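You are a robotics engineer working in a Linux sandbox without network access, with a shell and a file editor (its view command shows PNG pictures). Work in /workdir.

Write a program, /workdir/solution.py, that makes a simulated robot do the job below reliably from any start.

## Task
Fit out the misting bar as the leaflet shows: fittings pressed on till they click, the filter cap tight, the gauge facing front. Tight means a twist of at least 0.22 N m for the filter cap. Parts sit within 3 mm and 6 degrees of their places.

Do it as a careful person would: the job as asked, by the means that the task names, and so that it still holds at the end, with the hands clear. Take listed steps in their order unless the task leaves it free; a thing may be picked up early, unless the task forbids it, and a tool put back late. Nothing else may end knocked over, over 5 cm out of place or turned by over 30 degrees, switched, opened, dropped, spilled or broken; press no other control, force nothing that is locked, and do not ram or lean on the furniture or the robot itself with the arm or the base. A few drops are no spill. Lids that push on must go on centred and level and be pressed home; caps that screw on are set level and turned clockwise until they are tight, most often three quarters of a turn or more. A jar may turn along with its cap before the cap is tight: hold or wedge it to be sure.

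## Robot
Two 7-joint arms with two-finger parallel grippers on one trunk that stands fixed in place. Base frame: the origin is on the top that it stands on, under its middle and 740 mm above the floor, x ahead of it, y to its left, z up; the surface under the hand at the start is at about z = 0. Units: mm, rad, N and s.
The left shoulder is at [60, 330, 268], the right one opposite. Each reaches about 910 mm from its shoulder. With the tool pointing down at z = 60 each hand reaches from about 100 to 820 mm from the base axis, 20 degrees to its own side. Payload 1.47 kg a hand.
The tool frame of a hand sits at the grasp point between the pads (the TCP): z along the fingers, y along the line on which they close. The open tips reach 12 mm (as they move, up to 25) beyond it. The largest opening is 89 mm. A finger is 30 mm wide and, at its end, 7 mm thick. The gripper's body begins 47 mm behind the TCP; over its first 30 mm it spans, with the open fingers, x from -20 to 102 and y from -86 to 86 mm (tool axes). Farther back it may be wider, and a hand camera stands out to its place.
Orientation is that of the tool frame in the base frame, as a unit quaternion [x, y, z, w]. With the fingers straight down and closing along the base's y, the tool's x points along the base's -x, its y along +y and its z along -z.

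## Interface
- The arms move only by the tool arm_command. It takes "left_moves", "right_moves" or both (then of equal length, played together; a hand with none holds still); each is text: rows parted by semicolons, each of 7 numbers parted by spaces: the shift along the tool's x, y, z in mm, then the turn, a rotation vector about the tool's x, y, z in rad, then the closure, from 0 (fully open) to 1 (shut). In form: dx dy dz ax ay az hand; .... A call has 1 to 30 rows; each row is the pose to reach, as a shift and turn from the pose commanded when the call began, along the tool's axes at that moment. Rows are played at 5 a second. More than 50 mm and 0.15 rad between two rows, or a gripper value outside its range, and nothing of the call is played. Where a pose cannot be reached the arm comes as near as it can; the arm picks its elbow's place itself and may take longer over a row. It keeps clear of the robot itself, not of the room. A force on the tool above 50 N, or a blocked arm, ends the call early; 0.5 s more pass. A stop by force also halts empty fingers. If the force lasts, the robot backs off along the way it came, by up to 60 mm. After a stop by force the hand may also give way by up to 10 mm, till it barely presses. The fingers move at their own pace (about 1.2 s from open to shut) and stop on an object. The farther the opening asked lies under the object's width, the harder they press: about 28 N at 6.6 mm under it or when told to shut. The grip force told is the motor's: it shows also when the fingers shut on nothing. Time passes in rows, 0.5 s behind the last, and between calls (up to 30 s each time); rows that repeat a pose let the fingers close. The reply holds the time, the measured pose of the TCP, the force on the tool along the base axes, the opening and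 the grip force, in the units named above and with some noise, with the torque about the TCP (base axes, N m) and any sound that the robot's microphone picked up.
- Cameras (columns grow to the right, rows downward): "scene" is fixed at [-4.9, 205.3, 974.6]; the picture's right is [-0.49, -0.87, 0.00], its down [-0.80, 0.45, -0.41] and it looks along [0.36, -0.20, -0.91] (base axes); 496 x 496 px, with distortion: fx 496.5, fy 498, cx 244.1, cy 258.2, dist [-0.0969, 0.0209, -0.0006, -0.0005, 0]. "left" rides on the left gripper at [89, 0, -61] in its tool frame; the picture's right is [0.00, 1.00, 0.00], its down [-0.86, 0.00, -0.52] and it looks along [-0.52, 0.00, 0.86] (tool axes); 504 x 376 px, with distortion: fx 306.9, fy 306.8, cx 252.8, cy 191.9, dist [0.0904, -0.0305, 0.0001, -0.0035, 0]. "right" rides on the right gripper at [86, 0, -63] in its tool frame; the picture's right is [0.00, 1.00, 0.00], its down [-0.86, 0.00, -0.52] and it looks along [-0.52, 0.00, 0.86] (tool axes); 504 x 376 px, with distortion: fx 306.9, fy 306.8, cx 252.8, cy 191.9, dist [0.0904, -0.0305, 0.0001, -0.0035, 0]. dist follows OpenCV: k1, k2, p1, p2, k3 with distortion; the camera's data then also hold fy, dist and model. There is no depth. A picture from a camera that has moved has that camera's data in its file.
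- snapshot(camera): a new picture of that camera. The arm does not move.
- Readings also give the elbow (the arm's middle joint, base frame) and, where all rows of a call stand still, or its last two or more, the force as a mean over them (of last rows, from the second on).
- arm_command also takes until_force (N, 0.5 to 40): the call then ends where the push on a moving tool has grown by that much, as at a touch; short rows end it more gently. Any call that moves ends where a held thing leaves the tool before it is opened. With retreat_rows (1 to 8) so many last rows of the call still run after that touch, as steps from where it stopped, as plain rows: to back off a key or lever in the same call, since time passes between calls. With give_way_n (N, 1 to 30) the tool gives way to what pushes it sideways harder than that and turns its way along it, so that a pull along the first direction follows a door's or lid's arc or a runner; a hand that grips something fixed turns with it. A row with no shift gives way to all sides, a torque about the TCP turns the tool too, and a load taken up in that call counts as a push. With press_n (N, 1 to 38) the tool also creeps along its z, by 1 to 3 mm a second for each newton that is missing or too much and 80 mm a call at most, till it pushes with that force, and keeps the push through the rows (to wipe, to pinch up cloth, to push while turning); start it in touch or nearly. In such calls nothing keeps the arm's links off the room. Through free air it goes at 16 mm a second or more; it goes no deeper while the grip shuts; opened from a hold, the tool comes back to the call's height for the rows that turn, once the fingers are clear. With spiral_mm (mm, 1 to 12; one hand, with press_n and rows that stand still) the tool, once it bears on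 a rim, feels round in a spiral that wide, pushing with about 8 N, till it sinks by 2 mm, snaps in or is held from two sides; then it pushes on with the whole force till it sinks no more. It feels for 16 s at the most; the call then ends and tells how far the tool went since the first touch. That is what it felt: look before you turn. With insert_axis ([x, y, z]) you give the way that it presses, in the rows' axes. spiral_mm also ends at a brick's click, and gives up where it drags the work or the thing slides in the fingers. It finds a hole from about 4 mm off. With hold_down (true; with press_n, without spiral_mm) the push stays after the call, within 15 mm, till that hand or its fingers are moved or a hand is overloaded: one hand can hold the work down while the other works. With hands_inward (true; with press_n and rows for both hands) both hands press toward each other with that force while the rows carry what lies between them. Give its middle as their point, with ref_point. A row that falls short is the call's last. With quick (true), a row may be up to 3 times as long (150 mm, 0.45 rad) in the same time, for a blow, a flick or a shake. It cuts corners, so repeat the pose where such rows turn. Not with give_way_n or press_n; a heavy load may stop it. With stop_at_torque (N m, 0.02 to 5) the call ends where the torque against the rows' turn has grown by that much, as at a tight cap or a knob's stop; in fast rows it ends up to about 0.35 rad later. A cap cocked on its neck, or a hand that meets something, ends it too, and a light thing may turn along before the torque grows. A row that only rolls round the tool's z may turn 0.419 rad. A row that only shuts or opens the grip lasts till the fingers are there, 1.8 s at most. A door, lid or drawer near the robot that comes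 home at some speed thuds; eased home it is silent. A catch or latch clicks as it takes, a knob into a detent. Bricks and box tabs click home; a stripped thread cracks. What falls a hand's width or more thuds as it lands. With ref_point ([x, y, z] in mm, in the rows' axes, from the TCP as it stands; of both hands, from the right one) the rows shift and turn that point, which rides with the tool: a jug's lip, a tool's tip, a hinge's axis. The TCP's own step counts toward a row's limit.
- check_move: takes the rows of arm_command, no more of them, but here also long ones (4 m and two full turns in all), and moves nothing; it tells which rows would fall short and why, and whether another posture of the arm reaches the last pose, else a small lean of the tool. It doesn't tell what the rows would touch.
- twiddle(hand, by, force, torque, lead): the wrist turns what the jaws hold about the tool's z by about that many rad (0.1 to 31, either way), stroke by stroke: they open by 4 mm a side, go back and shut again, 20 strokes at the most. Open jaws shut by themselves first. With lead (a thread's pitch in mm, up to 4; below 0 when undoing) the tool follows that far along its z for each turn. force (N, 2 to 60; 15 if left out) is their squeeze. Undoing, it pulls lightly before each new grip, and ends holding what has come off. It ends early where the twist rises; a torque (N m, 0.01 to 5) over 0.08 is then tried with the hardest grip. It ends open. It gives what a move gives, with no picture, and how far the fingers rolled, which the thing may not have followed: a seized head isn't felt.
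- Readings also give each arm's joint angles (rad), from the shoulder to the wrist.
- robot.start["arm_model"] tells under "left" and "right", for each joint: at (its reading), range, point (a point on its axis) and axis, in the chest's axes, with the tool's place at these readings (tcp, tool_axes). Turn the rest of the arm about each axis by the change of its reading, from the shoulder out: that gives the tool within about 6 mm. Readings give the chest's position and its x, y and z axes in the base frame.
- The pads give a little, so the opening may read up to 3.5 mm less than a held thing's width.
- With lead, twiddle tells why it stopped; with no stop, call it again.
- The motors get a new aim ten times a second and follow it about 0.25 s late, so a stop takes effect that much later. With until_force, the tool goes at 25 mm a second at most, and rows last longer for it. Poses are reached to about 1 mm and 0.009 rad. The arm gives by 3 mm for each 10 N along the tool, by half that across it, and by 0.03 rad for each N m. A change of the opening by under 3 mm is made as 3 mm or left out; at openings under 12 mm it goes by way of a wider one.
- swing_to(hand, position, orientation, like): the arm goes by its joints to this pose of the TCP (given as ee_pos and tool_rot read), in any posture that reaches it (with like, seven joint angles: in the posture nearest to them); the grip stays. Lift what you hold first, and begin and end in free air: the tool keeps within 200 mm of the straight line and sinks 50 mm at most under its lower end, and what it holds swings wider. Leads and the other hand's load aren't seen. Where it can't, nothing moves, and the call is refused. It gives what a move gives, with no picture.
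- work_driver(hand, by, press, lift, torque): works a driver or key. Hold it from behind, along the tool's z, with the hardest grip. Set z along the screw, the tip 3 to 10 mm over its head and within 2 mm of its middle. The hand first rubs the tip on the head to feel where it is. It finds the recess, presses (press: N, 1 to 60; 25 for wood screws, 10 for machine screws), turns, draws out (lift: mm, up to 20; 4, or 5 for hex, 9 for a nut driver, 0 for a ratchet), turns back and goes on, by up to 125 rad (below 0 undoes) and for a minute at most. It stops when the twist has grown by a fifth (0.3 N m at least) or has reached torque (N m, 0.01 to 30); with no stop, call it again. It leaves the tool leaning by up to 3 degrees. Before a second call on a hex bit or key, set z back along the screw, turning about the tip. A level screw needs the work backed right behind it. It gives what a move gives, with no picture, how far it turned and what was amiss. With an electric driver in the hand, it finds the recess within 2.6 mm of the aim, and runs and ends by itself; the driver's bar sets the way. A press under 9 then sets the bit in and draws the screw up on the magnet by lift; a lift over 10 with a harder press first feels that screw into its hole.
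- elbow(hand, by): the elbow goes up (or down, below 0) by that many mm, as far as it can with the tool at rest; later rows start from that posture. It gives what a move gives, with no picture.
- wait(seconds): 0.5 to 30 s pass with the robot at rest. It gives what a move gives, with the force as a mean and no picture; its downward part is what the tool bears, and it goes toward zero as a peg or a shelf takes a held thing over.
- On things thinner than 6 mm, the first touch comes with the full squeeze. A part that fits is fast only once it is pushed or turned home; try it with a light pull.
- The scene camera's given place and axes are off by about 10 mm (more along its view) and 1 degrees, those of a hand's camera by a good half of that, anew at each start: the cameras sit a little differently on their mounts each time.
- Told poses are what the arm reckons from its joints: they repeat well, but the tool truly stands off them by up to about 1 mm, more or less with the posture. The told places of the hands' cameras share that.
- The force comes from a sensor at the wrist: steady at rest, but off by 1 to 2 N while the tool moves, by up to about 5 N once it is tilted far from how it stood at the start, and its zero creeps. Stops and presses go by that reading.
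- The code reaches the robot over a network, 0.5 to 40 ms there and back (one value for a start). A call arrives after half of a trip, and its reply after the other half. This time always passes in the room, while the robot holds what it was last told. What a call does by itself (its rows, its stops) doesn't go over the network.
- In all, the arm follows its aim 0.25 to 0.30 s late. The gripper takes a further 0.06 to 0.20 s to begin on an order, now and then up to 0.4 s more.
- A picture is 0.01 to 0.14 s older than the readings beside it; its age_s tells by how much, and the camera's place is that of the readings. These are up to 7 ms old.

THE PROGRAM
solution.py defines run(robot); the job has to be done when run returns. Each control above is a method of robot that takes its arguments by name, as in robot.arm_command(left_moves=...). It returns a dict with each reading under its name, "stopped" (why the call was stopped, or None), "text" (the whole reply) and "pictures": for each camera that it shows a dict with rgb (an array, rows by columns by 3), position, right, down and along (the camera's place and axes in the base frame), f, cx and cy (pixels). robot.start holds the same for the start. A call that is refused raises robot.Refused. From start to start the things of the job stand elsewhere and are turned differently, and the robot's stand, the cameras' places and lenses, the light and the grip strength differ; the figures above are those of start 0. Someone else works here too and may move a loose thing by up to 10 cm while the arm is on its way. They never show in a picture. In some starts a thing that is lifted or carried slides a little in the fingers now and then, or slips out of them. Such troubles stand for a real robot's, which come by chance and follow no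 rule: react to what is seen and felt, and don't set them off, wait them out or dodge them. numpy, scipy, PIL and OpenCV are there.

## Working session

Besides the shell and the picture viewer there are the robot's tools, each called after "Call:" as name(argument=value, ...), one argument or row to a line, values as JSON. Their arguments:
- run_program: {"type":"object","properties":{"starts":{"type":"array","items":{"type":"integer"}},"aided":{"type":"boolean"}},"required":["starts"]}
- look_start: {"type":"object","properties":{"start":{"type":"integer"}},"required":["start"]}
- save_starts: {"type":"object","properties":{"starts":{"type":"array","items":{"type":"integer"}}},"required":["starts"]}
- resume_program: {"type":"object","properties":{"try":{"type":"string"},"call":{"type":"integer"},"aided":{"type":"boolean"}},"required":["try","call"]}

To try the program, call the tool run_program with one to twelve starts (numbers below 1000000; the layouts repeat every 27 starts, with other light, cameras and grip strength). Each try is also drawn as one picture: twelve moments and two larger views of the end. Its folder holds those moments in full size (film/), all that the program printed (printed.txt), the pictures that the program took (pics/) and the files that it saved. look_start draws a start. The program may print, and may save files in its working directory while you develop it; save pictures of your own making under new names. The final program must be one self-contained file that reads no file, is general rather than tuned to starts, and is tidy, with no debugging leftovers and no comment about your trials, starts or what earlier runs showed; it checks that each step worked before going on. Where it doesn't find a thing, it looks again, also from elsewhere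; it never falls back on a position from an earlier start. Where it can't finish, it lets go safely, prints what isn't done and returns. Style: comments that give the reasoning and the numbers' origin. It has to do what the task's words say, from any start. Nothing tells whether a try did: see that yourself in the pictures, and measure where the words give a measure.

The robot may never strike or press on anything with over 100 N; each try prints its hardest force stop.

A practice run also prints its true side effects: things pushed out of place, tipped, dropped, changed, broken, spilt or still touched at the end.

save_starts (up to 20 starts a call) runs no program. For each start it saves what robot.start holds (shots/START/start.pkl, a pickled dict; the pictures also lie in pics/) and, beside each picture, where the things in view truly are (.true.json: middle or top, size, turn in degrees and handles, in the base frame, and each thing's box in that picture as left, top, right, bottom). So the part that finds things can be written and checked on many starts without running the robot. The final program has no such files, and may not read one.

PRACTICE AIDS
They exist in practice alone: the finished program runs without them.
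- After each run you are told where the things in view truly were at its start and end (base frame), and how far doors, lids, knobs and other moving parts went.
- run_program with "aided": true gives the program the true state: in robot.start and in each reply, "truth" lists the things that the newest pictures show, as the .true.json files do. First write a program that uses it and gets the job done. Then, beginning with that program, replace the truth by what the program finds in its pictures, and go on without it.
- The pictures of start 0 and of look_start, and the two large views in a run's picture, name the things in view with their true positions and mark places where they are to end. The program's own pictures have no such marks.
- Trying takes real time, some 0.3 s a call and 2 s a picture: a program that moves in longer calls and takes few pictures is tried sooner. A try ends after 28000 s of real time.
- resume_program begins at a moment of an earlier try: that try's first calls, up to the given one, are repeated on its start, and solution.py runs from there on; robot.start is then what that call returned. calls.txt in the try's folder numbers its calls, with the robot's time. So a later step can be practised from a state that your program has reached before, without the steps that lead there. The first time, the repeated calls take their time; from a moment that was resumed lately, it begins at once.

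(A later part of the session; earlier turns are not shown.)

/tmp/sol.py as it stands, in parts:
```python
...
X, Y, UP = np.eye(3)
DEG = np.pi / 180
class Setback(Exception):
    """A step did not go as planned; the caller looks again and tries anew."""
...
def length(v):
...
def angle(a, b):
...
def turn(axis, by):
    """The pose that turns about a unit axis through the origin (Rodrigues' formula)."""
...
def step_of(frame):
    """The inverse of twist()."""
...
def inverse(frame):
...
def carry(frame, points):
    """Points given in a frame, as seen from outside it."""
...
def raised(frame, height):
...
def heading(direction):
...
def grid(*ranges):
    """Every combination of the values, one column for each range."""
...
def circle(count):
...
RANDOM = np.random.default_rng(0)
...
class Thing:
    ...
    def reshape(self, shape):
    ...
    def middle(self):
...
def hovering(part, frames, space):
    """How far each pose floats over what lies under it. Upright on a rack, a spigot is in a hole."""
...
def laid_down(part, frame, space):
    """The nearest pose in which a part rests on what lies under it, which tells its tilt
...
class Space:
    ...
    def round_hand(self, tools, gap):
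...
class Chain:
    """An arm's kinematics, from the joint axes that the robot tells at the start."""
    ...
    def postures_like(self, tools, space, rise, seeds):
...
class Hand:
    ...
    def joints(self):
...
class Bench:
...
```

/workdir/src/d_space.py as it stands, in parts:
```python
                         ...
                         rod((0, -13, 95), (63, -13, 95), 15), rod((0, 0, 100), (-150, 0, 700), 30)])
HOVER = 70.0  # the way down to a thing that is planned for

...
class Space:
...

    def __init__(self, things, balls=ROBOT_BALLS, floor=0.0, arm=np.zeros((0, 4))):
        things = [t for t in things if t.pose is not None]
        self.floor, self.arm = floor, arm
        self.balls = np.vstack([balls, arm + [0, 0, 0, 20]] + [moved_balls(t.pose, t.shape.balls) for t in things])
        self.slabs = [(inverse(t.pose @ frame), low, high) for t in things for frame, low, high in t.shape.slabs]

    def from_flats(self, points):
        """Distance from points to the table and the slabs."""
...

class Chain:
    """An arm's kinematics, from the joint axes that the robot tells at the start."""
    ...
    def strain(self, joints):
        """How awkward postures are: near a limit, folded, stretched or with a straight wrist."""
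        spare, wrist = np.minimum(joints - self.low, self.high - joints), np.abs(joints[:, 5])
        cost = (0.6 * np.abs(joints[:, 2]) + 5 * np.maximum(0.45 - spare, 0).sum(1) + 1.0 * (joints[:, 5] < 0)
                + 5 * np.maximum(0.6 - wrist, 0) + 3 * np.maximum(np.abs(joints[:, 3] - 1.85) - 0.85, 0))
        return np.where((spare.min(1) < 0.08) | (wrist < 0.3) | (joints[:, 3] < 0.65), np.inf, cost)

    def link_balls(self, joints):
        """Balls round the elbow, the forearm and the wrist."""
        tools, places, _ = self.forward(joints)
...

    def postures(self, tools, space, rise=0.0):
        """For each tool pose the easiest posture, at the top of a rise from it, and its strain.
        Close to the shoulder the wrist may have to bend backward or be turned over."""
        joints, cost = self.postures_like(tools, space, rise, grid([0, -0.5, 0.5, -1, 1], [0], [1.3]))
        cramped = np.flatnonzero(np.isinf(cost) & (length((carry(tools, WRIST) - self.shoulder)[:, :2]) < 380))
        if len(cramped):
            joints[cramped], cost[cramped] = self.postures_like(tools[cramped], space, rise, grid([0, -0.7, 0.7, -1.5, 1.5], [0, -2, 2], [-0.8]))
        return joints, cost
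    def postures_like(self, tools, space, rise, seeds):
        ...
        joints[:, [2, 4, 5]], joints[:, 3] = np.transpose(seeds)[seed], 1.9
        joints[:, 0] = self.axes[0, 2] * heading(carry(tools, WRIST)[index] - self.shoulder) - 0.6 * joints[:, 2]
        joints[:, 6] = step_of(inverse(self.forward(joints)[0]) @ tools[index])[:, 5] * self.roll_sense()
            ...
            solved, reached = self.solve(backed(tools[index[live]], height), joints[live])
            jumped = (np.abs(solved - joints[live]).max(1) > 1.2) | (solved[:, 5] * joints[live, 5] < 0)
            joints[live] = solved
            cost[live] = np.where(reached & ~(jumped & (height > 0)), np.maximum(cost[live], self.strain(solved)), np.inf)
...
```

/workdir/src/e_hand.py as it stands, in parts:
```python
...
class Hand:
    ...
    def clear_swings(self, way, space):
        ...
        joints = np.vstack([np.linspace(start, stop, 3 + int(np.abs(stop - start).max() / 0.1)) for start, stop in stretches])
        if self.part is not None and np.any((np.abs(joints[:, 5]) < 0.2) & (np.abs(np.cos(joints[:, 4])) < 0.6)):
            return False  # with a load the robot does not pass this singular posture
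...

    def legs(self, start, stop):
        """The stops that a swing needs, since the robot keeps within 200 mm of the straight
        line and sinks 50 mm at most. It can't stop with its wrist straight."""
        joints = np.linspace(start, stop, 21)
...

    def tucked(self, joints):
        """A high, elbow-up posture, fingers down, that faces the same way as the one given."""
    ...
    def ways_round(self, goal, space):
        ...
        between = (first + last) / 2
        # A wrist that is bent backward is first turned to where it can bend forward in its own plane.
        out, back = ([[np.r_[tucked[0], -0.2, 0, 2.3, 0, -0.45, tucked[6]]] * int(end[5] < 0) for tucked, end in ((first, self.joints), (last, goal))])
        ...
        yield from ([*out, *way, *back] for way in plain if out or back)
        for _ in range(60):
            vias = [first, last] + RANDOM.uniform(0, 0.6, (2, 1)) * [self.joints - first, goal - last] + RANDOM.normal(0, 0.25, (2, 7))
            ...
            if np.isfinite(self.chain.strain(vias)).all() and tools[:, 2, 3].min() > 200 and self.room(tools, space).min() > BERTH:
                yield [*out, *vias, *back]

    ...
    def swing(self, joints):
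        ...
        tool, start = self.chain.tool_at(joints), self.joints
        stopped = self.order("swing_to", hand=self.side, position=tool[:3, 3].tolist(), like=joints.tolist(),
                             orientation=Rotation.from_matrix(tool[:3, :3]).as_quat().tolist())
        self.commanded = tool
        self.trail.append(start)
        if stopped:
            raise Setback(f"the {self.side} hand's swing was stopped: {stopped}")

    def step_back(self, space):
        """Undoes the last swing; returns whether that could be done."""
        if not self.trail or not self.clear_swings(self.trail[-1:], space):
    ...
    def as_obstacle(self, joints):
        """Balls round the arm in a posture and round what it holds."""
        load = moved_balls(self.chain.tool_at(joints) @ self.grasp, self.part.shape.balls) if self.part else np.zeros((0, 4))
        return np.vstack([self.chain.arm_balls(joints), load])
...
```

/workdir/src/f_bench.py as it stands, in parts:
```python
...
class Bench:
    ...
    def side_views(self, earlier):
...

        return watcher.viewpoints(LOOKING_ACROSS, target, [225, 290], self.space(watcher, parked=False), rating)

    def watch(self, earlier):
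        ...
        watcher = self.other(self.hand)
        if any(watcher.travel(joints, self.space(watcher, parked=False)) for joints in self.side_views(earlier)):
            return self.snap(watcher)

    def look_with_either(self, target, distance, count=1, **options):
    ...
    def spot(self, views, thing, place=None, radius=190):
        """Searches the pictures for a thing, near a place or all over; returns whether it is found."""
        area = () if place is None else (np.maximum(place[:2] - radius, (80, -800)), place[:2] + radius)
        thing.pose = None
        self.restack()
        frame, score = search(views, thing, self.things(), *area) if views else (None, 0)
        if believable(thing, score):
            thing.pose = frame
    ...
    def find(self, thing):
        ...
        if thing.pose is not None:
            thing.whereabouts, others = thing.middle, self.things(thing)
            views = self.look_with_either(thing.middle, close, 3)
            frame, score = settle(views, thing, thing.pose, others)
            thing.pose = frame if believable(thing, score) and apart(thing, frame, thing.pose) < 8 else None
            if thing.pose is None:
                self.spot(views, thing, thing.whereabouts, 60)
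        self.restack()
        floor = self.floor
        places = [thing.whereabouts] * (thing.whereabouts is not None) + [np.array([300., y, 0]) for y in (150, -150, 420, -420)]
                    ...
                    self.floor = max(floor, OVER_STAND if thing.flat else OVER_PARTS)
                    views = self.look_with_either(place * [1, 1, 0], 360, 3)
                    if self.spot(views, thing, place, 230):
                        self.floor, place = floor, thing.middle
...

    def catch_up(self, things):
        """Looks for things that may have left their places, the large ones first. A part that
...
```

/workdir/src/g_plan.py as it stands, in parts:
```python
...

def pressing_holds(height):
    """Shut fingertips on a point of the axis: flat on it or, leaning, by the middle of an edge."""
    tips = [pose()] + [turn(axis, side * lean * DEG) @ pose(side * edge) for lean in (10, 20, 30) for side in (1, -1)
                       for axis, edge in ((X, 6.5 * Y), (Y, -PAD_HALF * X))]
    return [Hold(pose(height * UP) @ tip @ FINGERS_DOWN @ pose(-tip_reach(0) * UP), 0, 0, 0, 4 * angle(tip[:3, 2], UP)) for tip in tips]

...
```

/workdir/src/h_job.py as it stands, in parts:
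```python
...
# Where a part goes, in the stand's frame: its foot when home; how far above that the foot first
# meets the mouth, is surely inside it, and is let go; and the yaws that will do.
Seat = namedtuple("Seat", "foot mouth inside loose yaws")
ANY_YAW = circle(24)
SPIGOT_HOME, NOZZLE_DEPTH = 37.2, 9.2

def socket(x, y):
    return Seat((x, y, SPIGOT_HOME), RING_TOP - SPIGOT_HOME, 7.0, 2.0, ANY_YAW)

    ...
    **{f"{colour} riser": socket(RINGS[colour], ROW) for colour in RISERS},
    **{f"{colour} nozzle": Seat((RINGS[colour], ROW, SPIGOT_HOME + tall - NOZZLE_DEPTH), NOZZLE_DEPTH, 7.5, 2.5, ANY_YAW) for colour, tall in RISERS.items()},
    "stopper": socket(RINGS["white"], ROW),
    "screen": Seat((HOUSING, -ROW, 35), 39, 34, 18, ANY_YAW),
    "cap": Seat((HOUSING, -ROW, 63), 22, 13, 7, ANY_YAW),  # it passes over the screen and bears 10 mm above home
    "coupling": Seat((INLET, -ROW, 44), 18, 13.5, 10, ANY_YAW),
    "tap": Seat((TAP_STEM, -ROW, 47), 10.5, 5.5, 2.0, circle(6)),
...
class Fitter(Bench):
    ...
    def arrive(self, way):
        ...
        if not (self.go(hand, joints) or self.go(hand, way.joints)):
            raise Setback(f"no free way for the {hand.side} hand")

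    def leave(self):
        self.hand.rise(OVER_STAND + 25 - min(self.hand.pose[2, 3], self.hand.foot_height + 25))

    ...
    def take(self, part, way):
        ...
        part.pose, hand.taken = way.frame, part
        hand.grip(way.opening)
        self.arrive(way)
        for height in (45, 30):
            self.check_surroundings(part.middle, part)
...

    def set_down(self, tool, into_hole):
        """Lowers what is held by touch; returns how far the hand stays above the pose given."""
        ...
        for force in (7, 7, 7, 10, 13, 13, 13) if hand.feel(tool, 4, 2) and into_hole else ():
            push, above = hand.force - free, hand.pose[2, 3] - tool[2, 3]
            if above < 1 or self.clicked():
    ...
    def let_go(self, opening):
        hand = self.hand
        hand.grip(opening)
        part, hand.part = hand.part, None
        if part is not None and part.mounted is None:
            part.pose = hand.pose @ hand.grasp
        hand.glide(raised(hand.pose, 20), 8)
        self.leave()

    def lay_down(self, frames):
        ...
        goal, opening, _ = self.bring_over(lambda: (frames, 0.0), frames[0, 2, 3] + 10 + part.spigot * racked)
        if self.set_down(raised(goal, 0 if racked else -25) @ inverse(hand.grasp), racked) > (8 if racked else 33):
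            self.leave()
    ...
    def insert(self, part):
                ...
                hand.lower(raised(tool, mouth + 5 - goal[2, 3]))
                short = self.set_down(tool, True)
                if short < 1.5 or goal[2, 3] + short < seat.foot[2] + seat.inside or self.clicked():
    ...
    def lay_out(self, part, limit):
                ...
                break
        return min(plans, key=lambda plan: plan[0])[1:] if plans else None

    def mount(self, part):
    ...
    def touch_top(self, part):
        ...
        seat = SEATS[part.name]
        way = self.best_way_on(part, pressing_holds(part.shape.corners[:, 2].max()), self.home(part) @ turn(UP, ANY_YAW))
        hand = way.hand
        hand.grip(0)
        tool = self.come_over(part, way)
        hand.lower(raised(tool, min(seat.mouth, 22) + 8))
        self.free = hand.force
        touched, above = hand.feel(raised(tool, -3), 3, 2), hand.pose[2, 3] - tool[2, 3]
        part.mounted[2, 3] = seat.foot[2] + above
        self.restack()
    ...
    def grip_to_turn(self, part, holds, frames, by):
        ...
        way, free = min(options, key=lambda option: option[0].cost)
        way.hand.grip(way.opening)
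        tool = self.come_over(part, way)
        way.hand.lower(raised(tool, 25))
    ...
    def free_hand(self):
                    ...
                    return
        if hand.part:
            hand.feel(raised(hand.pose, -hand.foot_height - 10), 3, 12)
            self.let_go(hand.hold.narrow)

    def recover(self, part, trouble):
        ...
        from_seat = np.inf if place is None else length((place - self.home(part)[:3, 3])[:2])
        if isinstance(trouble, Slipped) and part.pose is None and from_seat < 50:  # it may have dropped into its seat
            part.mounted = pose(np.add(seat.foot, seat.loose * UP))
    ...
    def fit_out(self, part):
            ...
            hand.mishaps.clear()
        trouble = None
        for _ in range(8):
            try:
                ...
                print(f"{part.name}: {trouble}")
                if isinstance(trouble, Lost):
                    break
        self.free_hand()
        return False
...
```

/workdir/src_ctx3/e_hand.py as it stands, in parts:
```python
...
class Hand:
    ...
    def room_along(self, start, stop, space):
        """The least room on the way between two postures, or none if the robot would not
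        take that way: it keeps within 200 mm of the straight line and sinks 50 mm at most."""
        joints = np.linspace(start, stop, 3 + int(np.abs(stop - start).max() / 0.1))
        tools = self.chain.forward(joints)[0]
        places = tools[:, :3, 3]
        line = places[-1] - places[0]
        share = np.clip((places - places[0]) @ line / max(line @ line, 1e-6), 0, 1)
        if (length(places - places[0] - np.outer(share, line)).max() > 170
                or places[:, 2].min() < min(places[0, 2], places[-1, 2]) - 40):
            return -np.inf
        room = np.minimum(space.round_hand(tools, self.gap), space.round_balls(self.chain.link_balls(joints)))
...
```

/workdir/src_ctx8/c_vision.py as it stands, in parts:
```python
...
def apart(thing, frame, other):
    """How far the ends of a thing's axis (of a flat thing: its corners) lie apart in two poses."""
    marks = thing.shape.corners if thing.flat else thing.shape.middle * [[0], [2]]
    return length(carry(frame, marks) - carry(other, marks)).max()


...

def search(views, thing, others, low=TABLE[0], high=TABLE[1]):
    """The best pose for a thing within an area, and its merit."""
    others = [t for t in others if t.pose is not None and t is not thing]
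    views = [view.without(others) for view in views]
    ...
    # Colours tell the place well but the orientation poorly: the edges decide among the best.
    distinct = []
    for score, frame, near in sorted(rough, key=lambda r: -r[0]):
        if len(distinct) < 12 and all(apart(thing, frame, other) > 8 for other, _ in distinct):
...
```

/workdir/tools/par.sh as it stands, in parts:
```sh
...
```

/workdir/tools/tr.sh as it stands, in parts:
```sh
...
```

```bash
cd /workdir && mkdir -p data/states && for d in runs/03[12]*; do n=$(basename $d); mkdir -p data/states/$n; cp $d/states.pkl $d/log.pkl data/states/$n/; done; du -sh data/states; cat > /tmp/t.py <<'EOF'
exec(open('/workdir/tools/state.py').read())
def desc(w):
    if w is None: return 'None'
    t=w.frame@w.hold.tool
    return f"{w.hand.side[0]} c{w.cost:.1f} phi{angle(w.hold.tool[:3,2],-UP)/DEG:.0f} lean{angle(t[:3,2],-UP)/DEG:.0f} q6 {w.joints[5]:.1f}"
cases=[('031_start12','red nozzle'),('031_start12','screen'),('031_start3','green nozzle'),('031_start3','yellow nozzle'),('032_start1','tap'),('032_start16','red riser'),('032_start16','stopper'),('032_start2','stopper'),('032_start24','stopper'),('032_start4','stopper'),('032_start19','tap'),('032_start19','stopper'),('032_start22','yellow riser'),('032_start26','tap')]
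full=Chain.postures
def plain(self,tools,space,rise=0.0): return self.postures_like(tools, space, rise, grid([0, -0.5, 0.5, -1, 1], [0], [1.3]))
for run,name in cases[int(sys.argv[1])::2]:
    R=Run('/workdir/data/states/'+run); b=R.bench(part=name,holds=True); p=R.P[name]; out=[]
    for f in (full,plain):
        Chain.postures=f; w=best_move(b,p,p.pose,*b.seat_goals(p)); out.append(desc(w))
    if w is None or w.cost>7:
        pl=b.lay_out(p,np.inf); out.append('relay '+desc(pl and pl[0]))
    print(run[-7:],name,p.middle.round(),' | '.join(out),flush=True)
EOF
tools/par.sh /tmp/t.py
```

```text
59M	data/states
start12 red nozzle [193. 278.  16.] None | None | relay r c3.9 phi105 lean34 q6 0.5
_start3 green nozzle [302. 326.  17.] l c5.7 phi37 lean54 q6 -0.9 | l c6.2 phi60 lean32 q6 1.7
_start1 tap [175. 211.  15.] l c4.4 phi15 lean25 q6 -0.8 | r c4.7 phi30 lean2 q6 0.9
start16 stopper [ 223. -454.   19.] None | None | relay r c3.3 phi105 lean23 q6 1.1
start24 stopper [ 221. -348.   19.] None | None | relay l c2.9 phi105 lean9 q6 0.9
start19 tap [402. 402.   8.] l c4.1 phi0 lean0 q6 0.7 | None | relay l c2.2 phi15 lean15 q6 0.8
start22 yellow riser [391. 490.  61.] l c2.1 phi30 lean30 q6 1.1 | l c2.1 phi37 lean37 q6 1.2
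start12 screen [ 223. -426.   11.] l c5.1 phi45 lean45 q6 0.6 | l c5.1 phi45 lean45 q6 0.6
_start3 yellow nozzle [229. 327.  18.] l c5.2 phi60 lean32 q6 -0.9 | l c7.1 phi30 lean61 q6 1.7 | relay l c3.1 phi90 lean38 q6 1.3
start16 red riser [181. 244.  14.] None | None | relay r c3.1 phi105 lean20 q6 1.5
_start2 stopper [ 215. -411.   11.] r c8.0 phi45 lean55 q6 -1.0 | l c8.1 phi45 lean55 q6 0.4 | relay l c3.0 phi75 lean26 q6 0.8
_start4 stopper [ 176. -172.   11.] r c14.8 phi90 lean12 q6 -0.7 | None | relay r c3.0 phi105 lean23 q6 1.1
start19 stopper [419. 117.  10.] None | None | relay l c1.6 phi105 lean9 q6 0.9
start26 tap [175. 310.  14.] None | None | relay None
```

```bash
cd /workdir && rm -rf src_ctx9 && cp -r src src_ctx9 && cat tools/ed.py && cat > /tmp/e.py <<'EOF'
exec(open('tools/ed.py').read())
sub('d_space.py',
('''        things = [t for t in things if t.pose is not None]
        self.floor, self.arm = floor, arm
''','''        things = [t for t in things if t.pose is not None]
        self.things, self.fixed, self.floor, self.arm = things, balls, floor, arm
'''),
('''    def from_flats(self, points):''','''    def kinds(self):
        """The floor, the things and the robot, each as a space of its own."""
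        return Space([], NO_BALLS, self.floor), Space(self.things, NO_BALLS, -np.inf), Space([], self.fixed, -np.inf, self.arm)

    def from_flats(self, points):'''),
('floor=0.0, arm=np.zeros((0, 4))):','floor=0.0, arm=NO_BALLS):'),
('HOVER = 70.0','NO_BALLS = np.zeros((0, 4))\nHOVER = 70.0'),
(('        """How awkward postures are:','    def link_balls'),'''        """How awkward postures are: near a limit, folded, stretched or with a straight wrist.
        The wrist never bends backward, as the robot won't swing a load through that change."""
        spare, wrist = np.minimum(joints - self.low, self.high - joints), joints[:, 5]
        cost = (0.6 * np.abs(joints[:, 2]) + 5 * np.maximum(0.45 - spare, 0).sum(1)
                + 5 * np.maximum(0.6 - wrist, 0) + 3 * np.maximum(np.abs(joints[:, 3] - 1.85) - 0.85, 0))
        return np.where((spare.min(1) < 0.08) | (wrist < 0.3) | (joints[:, 3] < 0.65), np.inf, cost)

'''),
(('    def postures(self','        joints[:, 0] = self.axes'),'''    def postures(self, tools, space, rise=0.0):
        """For each tool pose the easiest posture, at the top of a rise from it, and its strain."""
        count = len(SWIVELS)
        index, swivels = grid(np.arange(len(tools)), SWIVELS)
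        joints = np.zeros((len(index), 7))
        joints[:, 2], joints[:, 3], joints[:, 5] = swivels, 1.9, 1.3
'''),
('''            jumped = (np.abs(solved - joints[live]).max(1) > 1.2) | (solved[:, 5] * joints[live, 5] < 0)
''','''            jumped = np.abs(solved - joints[live]).max(1) > 1.2
'''),
('''class Chain:''','''SWIVELS = [0, -0.5, 0.5, -1, 1]  # the third joint's angles that are tried


class Chain:'''))
sub('e_hand.py',
(('        if self.part is not None and np.any((np.abs(joints[:, 5])','    def legs'),'''        tools = self.chain.forward(joints)[0]
        # The two ends are what they are, but with the distance from them the room has to grow.
        growth = 0.1 * length(tools[:, None, :3, 3] - tools[[0, -1], :3, 3]) - 4
        rooms = (np.minimum(self.room(tools, kind), self.chain.room(joints, kind)) for kind in space.kinds())
        return all(np.all(room >= np.minimum(BERTH, (room[[0, -1]] + growth).min(1))) for room in rooms)

'''),
(('        line and sinks 50 mm at most. It','    def tucked'),'''        line and sinks 50 mm at most."""
        places = self.chain.forward(np.linspace(start, stop, 21))[0][:, :3, 3]
        line = places[-1] - places[0]
        share = np.clip((places - places[0]) @ line / max(line @ line, 1e-6), 0, 1)
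        if length(places - places[0] - np.outer(share, line)).max() < 160 and places[:, 2].min() > places[[0, -1], 2].min() - 35:
            return [stop]
        return self.legs(start, (start + stop) / 2) + self.legs((start + stop) / 2, stop)

'''),
(('        # A wrist that is bent backward','        for _ in range(60):'),'''        yield from [[], [(2 * between + self.joints + goal) / 4], [between], [first], [last], [first, last]]
'''),
('yield [*out, *vias, *back]','yield list(vias)'),
('''        stopped = self.order("swing_to", hand=self.side, position=tool[:3, 3].tolist(), like=joints.tolist(),
                             orientation=Rotation.from_matrix(tool[:3, :3]).as_quat().tolist())
        self.commanded = tool
''','''        try:
            stopped = self.order("swing_to", hand=self.side, position=tool[:3, 3].tolist(), like=joints.tolist(),
                                 orientation=Rotation.from_matrix(tool[:3, :3]).as_quat().tolist())
            self.commanded = self.pose if stopped else tool
        except self.robot.Refused:
            if self.part is None:
                raise
            stopped = self.steer(joints)
'''),
('''    def step_back(self''','''    def steer(self, joints):
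        """With a load the robot refuses some swings that are clear. Plain rows then take the
        tool along the same path, in batches that turn it by well under half a turn."""
        tools = self.chain.forward(np.linspace(self.joints, joints, 200))[0]
        steps = step_of(inverse(tools[:-1]) @ tools[1:])
        progress = np.cumsum(np.maximum(length(steps[:, :3]) / 30, length(steps[:, 3:]) / 0.09))
        tools = tools[[*np.flatnonzero(np.diff(progress // 1)) + 1, -1]]
        for first in range(0, len(tools), 15):
            batch = tools[first:first + 15]
            stopped = self.play(step_of(inverse(self.commanded) @ batch))
            if stopped or length(self.pose[:3, 3] - batch[-1, :3, 3]) > 10:
                return stopped or "out of reach"

    def step_back(self'''),
('if self.part else np.zeros((0, 4))','if self.part else NO_BALLS'))
sub('c_vision.py',
('''    """How far the ends of a thing's axis (of a flat thing: its corners) lie apart in two poses."""
    marks = thing.shape.corners if thing.flat else thing.shape.middle * [[0], [2]]
    return length(carry(frame, marks) - carry(other, marks)).max()
''','''    """How far the ends of a thing's axis (of a flat thing: its corners) lie apart in two poses,
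    or else the rim of a dial, which is the same after half a turn."""
    marks = thing.shape.corners if thing.flat else thing.shape.middle * [[0], [2]]
    rim = 21 * length(np.cross(frame[:3, 1], other[:3, 1])) * (thing.name == "gauge")
    return max(length(carry(frame, marks) - carry(other, marks)).max(), rim)
'''),
('''def search(views, thing, others, low=TABLE[0], high=TABLE[1]):
    """The best pose for a thing within an area, and its merit."""
''','''def search(views, thing, others, guess=None, low=TABLE[0], high=TABLE[1]):
    """The best pose for a thing, as guessed or else within an area, and its merit."""
'''),
('''    distinct = []
''','''    distinct = [] if guess is None else [(guess, views)]
'''))
sub('f_bench.py',
('''        """Searches the pictures for a thing, near a place or all over; returns whether it is found."""
        area = () if place is None else (np.maximum(place[:2] - radius, (80, -800)), place[:2] + radius)
        thing.pose = None
        self.restack()
        frame, score = search(views, thing, self.things(), *area) if views else (None, 0)
''','''        """Searches the pictures for a thing, near a place or all over; returns whether it is found."""
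        area = () if place is None else (np.maximum(place[:2] - radius, (80, -800)), place[:2] + radius)
        guess, thing.pose = thing.pose, None
        self.restack()
        frame, score = search(views, thing, self.things(), guess, *area) if views else (None, 0)
'''),
('''            thing.whereabouts, others = thing.middle, self.things(thing)
            views = self.look_with_either(thing.middle, close, 3)
            frame, score = settle(views, thing, thing.pose, others)
            thing.pose = frame if believable(thing, score) and apart(thing, frame, thing.pose) < 8 else None
            if thing.pose is None:
                self.spot(views, thing, thing.whereabouts, 60)
        self.restack()
''','''            thing.whereabouts = thing.middle
            views = self.look_with_either(thing.middle, close, 3)
            frame, score = settle(views, thing, thing.pose, self.things(thing))
            if believable(thing, score) and apart(thing, frame, thing.pose) < 8:
                thing.pose = frame
            else:
                self.spot(views, thing, thing.whereabouts, 60)
        self.restack()
'''),
('''                    views = self.look_with_either(place * [1, 1, 0], 360, 3)
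''','''                    # The aim is a little different each time, so that a second search sees more.
                    views = self.look_with_either((place + RANDOM.uniform(-25, 25, 3)) * [1, 1, 0], RANDOM.uniform(330, 380), 3)
                    self.follow_boards(views, thing)
'''),
('''    def catch_up(self, things):''','''    def follow_boards(self, views, sought):
        """A part that has left its place may have taken its board along."""
        for board in self.boards * (not sought.flat):
            before, (share, shown) = board.pose, agreement(views, board.shape, board.pose)
            if shown > 1.2 and share < 0.35 and not self.spot(views, board, board.middle, 200):
                board.pose = before

    def catch_up(self, things):'''))
sub('g_plan.py',
('''def pressing_holds(height):
    """Shut fingertips on a point of the axis: flat on it or, leaning, by the middle of an edge."""
    tips = [pose()] + [turn(axis, side * lean * DEG) @ pose(side * edge) for lean in (10, 20, 30) for side in (1, -1)
                       for axis, edge in ((X, 6.5 * Y), (Y, -PAD_HALF * X))]
''','''def pressing_holds(part):
    """Shut fingertips on a part's top: flat on it or, leaning, by the middle of an edge. Only
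    their long edges span the screen's bore."""
    height, edges = part.shape.corners[:, 2].max(), [(X, 6.5 * Y)] + [(Y, -PAD_HALF * X)] * (part.name != "screen")
    tips = [pose()] + [turn(axis, side * lean * DEG) @ pose(side * edge) for lean in (10, 20, 30) for side in (1, -1) for axis, edge in edges]
'''))
sub('h_job.py',
('''meets the mouth, is surely inside it, and is let go; and the yaws that will do.
Seat = namedtuple("Seat", "foot mouth inside loose yaws")
ANY_YAW = circle(24)
''','''meets the mouth, is surely inside it, and is let go; the yaws that will do; and the push that
# may be used to get it there. That stays under the 15 N at which a chamfer shoves the stand aside,
# but a nozzle has a lip to pass, which takes up to half of its fit's 45 N.
ANY_YAW = circle(24)
Seat = namedtuple("Seat", "foot mouth inside loose yaws push", defaults=(ANY_YAW, 13))
'''),
('7.0, 2.0, ANY_YAW)','7.0, 2.0)'),
('NOZZLE_DEPTH, 7.5, 2.5, ANY_YAW) for','NOZZLE_DEPTH, 7.5, 1.0, push=22) for'),
('39, 34, 18, ANY_YAW)','39, 34, 18)'),('22, 13, 7, ANY_YAW)','22, 13, 7)'),('18, 13.5, 10, ANY_YAW)','18, 13.5, 10)'),
(('    def set_down(self','            push, above = hand.force - free'),'''    def set_down(self, tool, hardest):
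        """Lowers what is held by touch; returns how far the hand stays above the pose given.
        Stopped in a chamfer, it gives way to the side and pushes on, ever harder up to a limit."""
        hand = self.hand
        free = hand.force
        for force in (7, 7, *range(7, hardest, 3), *[hardest] * 3) if hand.feel(tool, 4, 2) and hardest else ():
'''),
('@ inverse(hand.grasp), racked) > (8 if','@ inverse(hand.grasp), 13 * racked) > (8 if'),
('short = self.set_down(tool, True)','short = self.set_down(tool, seat.push)'),
('''        hand.grip(opening)
        part, hand.part = hand.part, None
        if part is not None and part.mounted is None:
            part.pose = hand.pose @ hand.grasp
        hand.glide(raised(hand.pose, 20), 8)
        self.leave()
''','''        hand.grip(max(opening, hand.gap + 6))
        part, hand.part = hand.part, None
        if part is not None and part.mounted is None:
            part.pose = hand.pose @ hand.grasp
        hand.glide(raised(hand.pose, 20), 8)
        self.leave()
        hand.grip(0)
        if part is not None and hand.gap > 8:  # it has toppled and wedged itself between the pads
            hand.part, part.pose, part.mounted = part, None, None
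            raise Setback(f"the {part.name} has not left the fingers")
'''),
('pressing_holds(part.shape.corners[:, 2].max())','pressing_holds(part)'),
('''        touched, above = hand.feel(raised(tool, -3), 3, 2), hand.pose[2, 3] - tool[2, 3]
''','''        touched, above = hand.feel(raised(tool, -7), 3, 2), hand.pose[2, 3] - tool[2, 3]
        touched &= above > -4.2  # the tap's bare stem ends 5.5 mm under its grip's top
'''),
('''        return min(plans, key=lambda plan: plan[0])[1:] if plans else None
''','''        if not plans and np.isinf(limit):  # then it is just fetched out into the open as it lies
            for place in free_places(self, part, part.middle):
                frames = put_at(place + 6 * UP, part, turn(UP, circle(12)) @ part.pose)
                way = best_move(self, part, part.pose, (frames[:, None] @ part.twins).reshape(-1, 4, 4))
                plans += [(way.cost, way, (frames[:, None] @ part.twins).reshape(-1, 4, 4))] if way else []
        return min(plans, key=lambda plan: plan[0])[1:] if plans else None
'''),
('''        if hand.part:
            hand.feel(''','''        if hand.part:
            place = next(free_places(self, hand.part, hand.pose[:3, 3]), hand.origin[:3, 3])
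            hand.play(hand.rows_to(pose((place - carry(hand.pose @ hand.grasp, hand.part.shape.middle)) * [1, 1, 0]) @ hand.pose, 30))
            hand.feel('''),
('''        if isinstance(trouble, Slipped) and part.pose is None and from_seat < 50:''','''        if isinstance(trouble, (Slipped, Lost)) and part.pose is None and from_seat < 50:'''),
('''        trouble = None
        for _ in range(8):''','''        trouble, searches = None, 0
        for _ in range(10):'''),
('''                if isinstance(trouble, Lost):
                    break
''','''                searches += isinstance(trouble, Lost)
                if searches == 3:
                    break
'''))
EOF
python3 /tmp/e.py && cat tools/plan4.py && grep -n "pressing_holds" tools/*.py | cut -c1-60
```

```text
def sub(p,*pairs):
    p='/workdir/src/'+p if '/' not in p else p
    s=open(p).read()
    for a,b in pairs:
        if isinstance(a,tuple):
            i=s.index(a[0]); j=s.index(a[1],i) if a[1] else len(s); s=s[:i]+b+s[j:]
        else:
            assert a in s,(p,a); s=s.replace(a,b)
    open(p,'w').write(s)
exec(open('/workdir/tools/plan1.py').read().split("if __name__")[0])
def put(b,h,q,gap=None):
    t=h.chain.tool_at(q); r=b.link.reply=dict(b.link.reply)
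    r[h.side+'_joint angles']=q; r[h.side+'_ee_pos']=t[:3,3]; r[h.side+'_tool_rot']=Rotation.from_matrix(t[:3,:3]).as_quat()
    if gap is not None: r[h.side+'_finger_gap']=gap
class V: pass
def fake_swing(b,h):
    def swing(q): h.n+=1; h.trail.append(h.joints); put(b,h,q)
    h.swing=swing; h.n=0
def tryarrive(b,w):
    try: b.arrive(w); return ''
    except Setback as e: put(b,w.hand,w.joints); return ' NOWAY'
for run in runs()[int(sys.argv[1])::2]:
    b=fake_bench(run); P={p.name:p for p in b.parts}; print(run[-8:],b.stand.pose[:2,3].round(),round(heading(b.stand.pose[:3,0])/DEG))
    for h in b.hands: fake_swing(b,h); put(b,h,h.rest_posture())
    def snap(h):
        v=V(); v.hand=h; v.eye=(h.pose@h.mount)[:3,3]; return v
    b.snap=snap; line=[]
    for n in SEATS:
        p=P[n]; t0=time.time(); w=best_move(b,p,p.pose,*b.seat_goals(p)); out=''
        if not w or w.cost>AWKWARD:
            pl=b.lay_out(p,w.cost-1.5 if w else np.inf)
            if pl: out=f'RELAY c{pl[0].cost:.0f} '; p.pose=pl[1][0]; w=best_move(b,p,p.pose,*b.seat_goals(p))
            elif not w: out='FAIL '
        if w:
            h=w.hand; put(b,h,h.joints,w.opening); out+=tryarrive(b,w); b.hand=h; h.part,h.hold,h.grasp=p,w.hold,inverse(w.hold.tool); p.pose=None; put(b,h,h.joints,w.hold.width)
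            way,=best_ways(h,b.space(h),[h.hold],*b.seat_goals(p),MARGIN-2.5); seat=SEATS[n]; out+=tryarrive(b,way).replace('WAY','CARRY')
            q=h.chain.solve(raised(way.frame@h.hold.tool,seat.foot[2]+seat.mouth+20-way.frame[2,3])[None],way.joints[None])[0][0]; put(b,h,q,w.hold.width)
            out+=f"{h.side[0]}{w.cost:.0f}"; taken=[snap(h)]; o=b.other(h); o.n=0; c=(h.pose@h.grasp)[:3,3]; t1=time.time(); S=[]
            for k in range(2):
                v=b.watch(taken)
                if v: taken.append(v); S.append(unit(c-v.eye))
            out+=(f" V{len(S)}" if len(S)<2 else f" {angle(*S)/DEG:.0f}d")
            try: b.park(o)
            except Setback: out+=' NOPARK'
            out+=f" s{o.n}"; h.part=None; put(b,h,h.chain.perch(way.joints,100),w.opening); put(b,o,o.rest_posture())
        b.stand.reshape(b.stand.shape.joined(p.shape,pose(SEATS[n].foot))); b.parts.remove(p)
        line.append(f"{n[0]+n.split()[1][0] if ' ' in n else n[:3]}:{out}")
    print('   ','|'.join(line),flush=True)
tools/plan1.py:28:        try: pr=desc(b.best_way_on(p,press
tools/plan3.py:14:            w=b.best_way_on(p,pressing_hol
```

```bash
cd /workdir && diff -rq src src_ctx9; grep -c "def steer\|def kinds\|def follow_boards" src/*.py; cat src/[a-z]_*.py > /tmp/sol.py && python3 -c "
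import ast;ast.parse(open('/tmp/sol.py').read());print('ok')"; cat tools/par.sh tools/build.sh; ls runs | grep -c "01[56]"
```

```text
Files src/c_vision.py and src_ctx9/c_vision.py differ
Files src/d_space.py and src_ctx9/d_space.py differ
Files src/e_hand.py and src_ctx9/e_hand.py differ
Files src/f_bench.py and src_ctx9/f_bench.py differ
Files src/g_plan.py and src_ctx9/g_plan.py differ
Files src/h_job.py and src_ctx9/h_job.py differ
src/a_geometry.py:0
src/b_kit.py:0
src/c_vision.py:0
src/d_space.py:1
src/e_hand.py:1
src/f_bench.py:1
src/g_plan.py:0
src/h_job.py:0
ok
#!/bin/bash
export OMP_NUM_THREADS=1 OPENBLAS_NUM_THREADS=1
f=$1; shift
python3 $f 0 "$@" > /tmp/o0 2>&1 & python3 $f 1 "$@" > /tmp/o1 2>&1; wait; cat /tmp/o0 /tmp/o1
#!/bin/bash
cd /workdir
if [ "$1" = final ]; then cat src/[a-z]_*.py > solution.py; else shift; cat src/[a-z]_*.py "$@" tools/hook.py > solution.py; fi
python3 -m py_compile solution.py && wc -l solution.py
14
```

```bash
cd /workdir && python3 - <<'EOF'
s=open('tools/plan4.py').read()
s=s.replace("""for run in runs()[int(sys.argv[1])::2]:
    b=fake_bench(run);""","""exec(open('/workdir/tools/state.py').read())
ST=sorted(glob.glob('/workdir/data/states/*')); have={r.split('start')[1] for r in ST}
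ALL=ST+[r for r in runs() if r.split('start')[1] not in have]
if len(sys.argv)>2: ALL=[r for r in ALL if r.split('start')[-1] in sys.argv[2:]]
def bench_of(run):
    if 'states' not in run: return fake_bench(run)
    return Run(run).bench(part='green riser',holds=True)
for run in ALL[int(sys.argv[1])::2]:
    b=bench_of(run);""")
s=s.replace("""            if pl: out=f'RELAY c{pl[0].cost:.0f} '; p.pose=pl[1][0];""","""            if pl: out=f'RELAY c{pl[0].cost:.0f} '; p.pose=pl[1][0]; r=laid_down(p,raised(p.pose,-hovering(p,p.pose,Space(b.things(p)))),Space(b.things(p))); p.pose=p.pose if r is None else r;""")
s=s.replace("""out+=(f" V{len(S)}" if len(S)<2 else f" {angle(*S)/DEG:.0f}d")""","""out+=(f" V{len(S)}" if len(S)<2 else "")""").replace("""out+=f" s{o.n}"; ""","")
s=s.replace("""line.append(f"{n[0]+n.split()[1][0] if ' ' in n else n[:3]}:{out}")""","""line.append(f"{n[0]+n.split()[1][0] if ' ' in n else n[:3]}:{out}" if len(out)>2 else out)""")
s=s.replace("print(run[-8:],b.stand.pose[:2,3].round(),round(heading(b.stand.pose[:3,0])/DEG))","").replace("print('   ','|'.join(line)","print(run[-7:],'|'.join(line)")
open('tools/plan5.py','w').write(s)
EOF
(tools/par.sh tools/plan5.py > /tmp/plan5.txt 2>&1 &) ; sleep 570; cat /tmp/o0 /tmp/o1
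```

```text
_start0 gr:l2 V1|l1|l3|r5|yn:RELAY c2 r5|r5|sto:RELAY c3 l6|l2|l2|r6|r2|r1
start13 l2|l1|rr:RELAY c3 l4|l4|r6|l4|sto:RELAY c2 l7 V0|l4|l2|cou:RELAY c5 l3|tap:RELAY c4 l2|r4
_start1 l2|l1|l4|gn:RELAY c2 r5|l4|l4|sto:RELAY c3 |l2|l2|cou:l4 V1|r5|r5
start19 gr:l2 V0|l1|rr:RELAY c4 l4|gn:RELAY c2 l4 V0|l4|l4|sto:RELAY c2 l5|scr:r2 V0|r2|l4|tap:RELAY c2 r3 V0|l3
start12 l2|l1|l4|l5|r6|rn:RELAY c4 r4|sto:RELAY c2 r5|l5|l2|cou:r3 V0|r4|gau:RELAY c2 r3
_start3 l2|l1|l5|l6|yn:RELAY c3 l4|r7|l5|scr:r2 V1|l2|cou:RELAY c5 l3|r3|r4
start16 l2|l1|rr:RELAY c3 r4|r4|r4|r6|sto:RELAY c3 r5|r4|r2|l3|l2|gau:RELAY c3 r3
_start2 l2|l1|rr:r4 V1|r4|r5|l5|sto:RELAY c3 l5|l2|l2|r6|r2|r1
start22 l2|l2|rr:RELAY c4 l4|gn:RELAY c5 r4|yn:RELAY c5 l5|l4|l6|scr:r3 V0|l3|l2|l4|gau:r3 V0
```

```bash
cd /workdir && sleep 575; tail -n +5 /tmp/o0; tail -n +6 /tmp/o1; pgrep -f plan5 | wc -l
```

```text
start20 l2|l1|rr:RELAY c4 l4|gn:FAIL |r5|r1|sto:RELAY c3 r5|l3|l2|l5|r2|r1
start24 l2|l1|l6|l4|l4|r4|sto:RELAY c3 r6|l2|l2|r3|r2|r1
_start4 l2|l1|l4|r4|yn:RELAY c4 r4|r4|sto:RELAY c3 r7|l2|l2|l4|r4|gau:RELAY c3 r3
_start6 l2|l1|l4|gn:RELAY c4 l4|r6|rn:RELAY c3 l4|sto:RELAY c3 r7 V0|r4|l2|l5|tap:RELAY c5 l2|r1
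_start8 l2|l1|rr:RELAY c4 r6|gn:RELAY c2 r4|l4|r3|sto:RELAY c2 |l2|l2|l3|r3|r1
start10 l2|l1|r3|l4|yn:RELAY c2 l4|l4|sto:RELAY c2 l6|l2|l2|cou:RELAY c2 l3|r2|r4
start26 l2|l1|l4|gn:r4 V0|yn:r5 V1|r4|l6|l2|l2|l4|tap:RELAY c4 l2|l1
_start5 l2|l1|r6|r5|l5|l5|sto:RELAY c3 l5|l5|l2|l3|r3|r5
_start7 l2|l1|l4|r4|r4|l5|sto:RELAY c2 l6|l2|l2|l4|l3|r4
_start9 l2|l1|l3|l3|r4|r3|sto:RELAY c2 r8|r2|r2|l3|l4|r3
0
```

```bash
cd /workdir && python3 - <<'EOF'
s=open('tools/plan5.py').read()
s=s.replace("""                if v: taken.append(v)""","""                if not v and DEBUG:
                    sv=b.side_views(taken); sp=b.space(o,parked=False); print('  ',n,'side views',len(sv),'from',o.joints.round(1))
                    for q in sv[:2]:
                        for way in list(o.ways_round(q,sp))[:6:5]:
                            J=np.vstack([np.linspace(a,z,3+int(np.abs(z-a).max()/.1)) for a,z in zip([o.joints,*way],[*way,q])]); T=o.chain.forward(J)[0]
                            g=0.1*length(T[:,None,:3,3]-T[[0,-1],:3,3])-4
                            for nm,kind in zip('ftr',sp.kinds()):
                                r1,r2=o.room(T,kind),o.chain.room(J,kind); r=np.minimum(r1,r2); need=np.minimum(BERTH,(r[[0,-1]]+g).min(1)); i=(r-need).argmin()
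                                if (r<need).any(): print('      ',q.round(1),len(way),nm,f'{i}/{len(J)} hand {r1[i]:.0f} links {r2[i]:.0f} need {need[i]:.0f} ends',r[[0,-1]].round())
                    break
                if v: taken.append(v)""")
s=s.replace("class V: pass","class V: pass\nDEBUG=os.environ.get('DEBUG')")
s=s.replace("for n in SEATS:\n","for n in list(SEATS)[:int(os.environ.get('N',12))]:\n")
open('tools/plan5.py','w').write(s)
EOF
DEBUG=1 N=4 tools/par.sh tools/plan5.py 19 26 0 2
```

```text
   green riser side views 5 from [ 1.5 -0.1  0.   2.3 -0.8  1.4 -0.6]
       [-0.1 -0.7  0.   2.7  0.7  1.3  1.5] 0 r 10/23 hand -65 links -28 need 20 ends [30. 30.]
       [-0.1 -0.7  0.   2.7  0.7  1.3  1.5] 2 r 17/43 hand -21 links 76 need 20 ends [30. 30.]
       [-0.3 -0.6  0.   2.7  0.8  1.4  1.4] 0 r 10/23 hand -64 links -31 need 20 ends [30. 30.]
       [-0.3 -0.6  0.   2.7  0.8  1.4  1.4] 2 r 16/44 hand -22 links 75 need 20 ends [30. 30.]
Traceback (most recent call last):
  File "/workdir/tools/plan5.py", line 54, in <module>
    h.part=None; put(b,h,h.chain.perch(way.joints,100),w.opening); put(b,o,o.rest_posture())
                                       ^^^^^^^^^^
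AttributeError: 'list' object has no attribute 'joints'
   green riser side views 0 from [-2.7 -0.1  0.   1.8  0.   2.1 -0.1]
   green nozzle side views 0 from [-2.7 -0.1  0.   1.8  0.   2.1 -0. ]
start19 gr:l2 V0|l1|rr:RELAY c4 l4|gn:RELAY c2 l4 V0
start26 l2|l1|l4|r4
```

```bash
cd /workdir && for d in runs/03[12]*; do python3 - $d <<'EOF'
import sys,re
d=sys.argv[1]; ins=False; out=[]; q=None; n=0;tot=0
for l in open(d+'/trace.txt'):
    m=re.search(r'swing .*q\[(.*?)\]',l)
    if m: q=m.group(1).split()
    if 'sight_load(' in l: ins=True
    if 'sight_load ->' in l: ins=False
    if 'snapshot' in l and q:
        tot+=ins
        if float(q[5])<0: out.append(('W' if ins else 'L')+q[4]+','+q[5])
print(d[-7:],tot,*out)
EOF
done
```

```text
_start0 26
start12 25 L2.7,-1.3 L2.7,-1.3 L2.5,-1.4 L2.5,-1.4
start13 22
_start3 26 L-2.2,-1.2 L-2.2,-1.2 L-2.6,-1.3 L-2.6,-1.3
_start1 23 L2.8,-1.3 L2.8,-1.3
start16 33 L-2.8,-1.2 L-2.8,-1.2 L2.6,-1.1 L2.6,-1.1
start19 20
_start2 27 L2.7,-1.2 L2.7,-1.2
start20 26
start22 24 L2.6,-1.3 L2.6,-1.3
start24 25 L2.7,-1.2 L2.7,-1.2
start26 28
_start4 24 L-2.9,-1.1 L-2.9,-1.1
_start5 24
_start6 21 W-2.4,-0.9
_start7 36
```

```bash
cd /workdir && grep -h "sight_load ->" runs/03[12]*/trace.txt | grep -c False; for d in runs/03[12]*; do echo -n "$(basename $d | cut -c5-) "; awk '/sight_load\(/{n=0} /snapshot/{n++} /sight_load ->/{printf "%s%d ", ($0~/False/?"F":""), n}' $d/trace.txt; echo; done; tools/tr.sh 032_start19 100 140 | grep "take(\|bring_over\|sight_load\|set_down" | head -12
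```

```text
11
start0 2 2 2 2 2 2 2 2 2 2 2 4 
start12 2 2 2 2 2 2 2 2 2 3 2 2 
start13 2 2 2 2 2 2 F0 F0 2 2 2 2 2 
start3 2 2 2 2 2 2 2 2 2 2 2 2 2 
start1 2 2 2 2 2 2 1 2 2 2 2 2 
start16 1 2 2 2 2 2 2 2 2 2 2 2 2 2 2 2 2 
start19 F0 2 2 2 F0 2 2 2 2 F0 2 2 2 
start2 2 2 1 2 2 2 2 2 2 2 2 2 4 
start20 2 2 2 2 2 2 2 2 2 2 2 4 
start22 2 2 2 2 2 2 F4 2 F0 F0 4 2 
start24 2 2 2 2 2 2 3 2 2 2 2 2 
start26 2 2 2 2 2 2 2 2 2 2 2 3 3 
start4 2 2 2 2 2 2 2 2 2 2 2 2 
start5 2 2 2 2 2 2 2 2 2 2 2 2 
start6 2 2 2 2 2 2 F0 F0 F0 2 2 2 1 2 
start7 2 2 2 2 2 2 2 2 2 2 2 2 
 103 t 190.7 bring_over -> (@[315.8 293.0 39.2],33.60,.)
 103 t 190.7 sight_load(.)
 103 t 190.7 sight_load -> False err[-0.3 -0.6 -0.1] tilt 0.0/0
 104 t 194.5 bring_over(., 72.30, stand)
 108 t 206.9 bring_over -> (@[315.9 292.4 39.2],33.60,.)
 108 t 206.9 sight_load(.)
 118 t 229.2 sight_load -> True err[-0.6 0.5 -0.3] tilt 0.7/0
 127 t 237.4 set_down -> -0.37
```

```bash
cd /workdir && cat > /tmp/e.py <<'EOF'
exec(open('tools/ed.py').read())
sub('f_bench.py',
('[225, 290], self.space(watcher','[225, 290, 370], self.space(watcher'),
('''        if any(watcher.travel(joints, self.space(watcher, parked=False)) for joints in self.side_views(earlier)):
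            return self.snap(watcher)
''','''        for _ in range(2):  # from its rest it may get to a side that it can't get to directly
            if any(watcher.travel(joints, self.space(watcher, parked=False)) for joints in self.side_views(earlier)):
                return self.snap(watcher)
            self.park(watcher)
'''))
sub('/workdir/tools/plan5.py',('for way in list(o.ways','for wy in list(o.ways'),('zip([o.joints,*way],[*way,q])','zip([o.joints,*wy],[*wy,q])'),('len(way),nm','len(wy),nm'),
("            elif not w: out='FAIL '","            elif not w: out='FAIL '+str([(q.name,q.middle.round()) for q in b.parts if length(q.middle-p.middle)<120])"))
EOF
python3 /tmp/e.py; N=7 tools/par.sh tools/plan5.py 19 20 13 6; grep "take(\|lay_out" runs/032_start20/trace.txt | cut -c20-140 | head -12
```

```text
start13 l2|l1|rr:RELAY c3 l4|l4|r6|l4|sto:RELAY c2 l7 V0
start20 l2|l1|rr:RELAY c4 l4|gn:FAIL [('coupling', array([426., 249.,  21.])), ('green nozzle', array([442., 304.,   9.]))]|r5|r1|sto:RELAY c3 r5
start19 l2|l1|rr:RELAY c4 l4|gn:RELAY c2 l4|l4|l4|sto:RELAY c2 l5
_start6 l2|l1|l4|gn:RELAY c4 l4|r6|rn:RELAY c3 l4|sto:RELAY c3 r7 V0
     take(green riser, <l c1.7 phi30 lean30u w13 o34 h1.1 q[-0.4 -0.3 0.0 2.6 0.6 1.0 -2.1]>)
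     take(yellow riser, <l c1.4 phi30 lean30u w13 o34 h1.0 q[0.5 -0.2 0.0 2.6 -0.6 1.0 2.2]>)
     lay_out(red riser, 6.62)
     lay_out -> (<l c3.8 phi60 lean46u w12 o34 h1.9 q[1.1 -0.4 0.0 2.9 -0.4 1.4 2.5]>,.)
     take(red riser, <l c3.8 phi60 lean46u w12 o34 h1.9 q[1.1 -0.4 0.0 2.9 -0.4 1.4 2.5]>)
     take(red riser, <l c4.7 phi45 lean48u w13 o34 h2.6 q[-0.1 0.2 0.0 2.4 -0.6 1.3 2.5]>)
     lay_out(green nozzle, inf)
     lay_out(coupling, inf)
     lay_out -> (<r c3.0 phi90 lean8u w54 o60 h1.6 q[1.0 0.9 0.0 1.1 -0.1 1.2 1.5]>,.)
     take(coupling, <r c3.0 phi90 lean8u w54 o60 h1.6 q[1.0 0.9 0.0 1.1 -0.1 1.2 1.5]>)
     lay_out(green nozzle, inf)
     lay_out -> (<l c4.5 phi90 lean38u w32 o38 h1.9 q[0.9 0.7 -1.0 1.8 0.4 1.6 2.7]>,.)
```

```bash
cd /workdir && cat > /tmp/e.py <<'EOF'
exec(open('tools/ed.py').read())
sub('h_job.py',
('''        hand.grip(0)
        if part is not None and hand.gap > 8:  # it has toppled and wedged itself between the pads
            hand.part, part.pose, part.mounted = part, None, None
            raise Setback(f"the {part.name} has not left the fingers")
''','''        if part is not None and self.space(hand).round_hand(hand.pose[None], 0)[0] > 0:
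            hand.grip(0)
            if hand.gap > 8:  # it has toppled and wedged itself between the pads
                hand.part, part.pose, part.mounted = part, None, None
                raise Setback(f"the {part.name} has not left the fingers")
'''),
('''            raise Setback(f"no free way for the {hand.side} hand")
''','''            raise Setback(f"no free way for the {hand.side} hand")
        if hand.part is None:
            hand.grip(way.opening)
'''),
('''        hand.grip(way.opening)
        self.arrive(way)
        for height''','''        self.arrive(way)
        for height'''),
('''        hand.grip(0)
        tool = self.come_over(part, way)''','''        tool = self.come_over(part, way)'''),
('''        way.hand.grip(way.opening)
        tool = self.come_over''','''        tool = self.come_over'''))
sub('/workdir/tools/plan5.py',("    h.swing=swing;","    h.grip=lambda g: put(b,h,h.joints,g)\n    h.swing=swing;"))
EOF
python3 /tmp/e.py; tools/build.sh dev
```

```text
2542 solution.py
```

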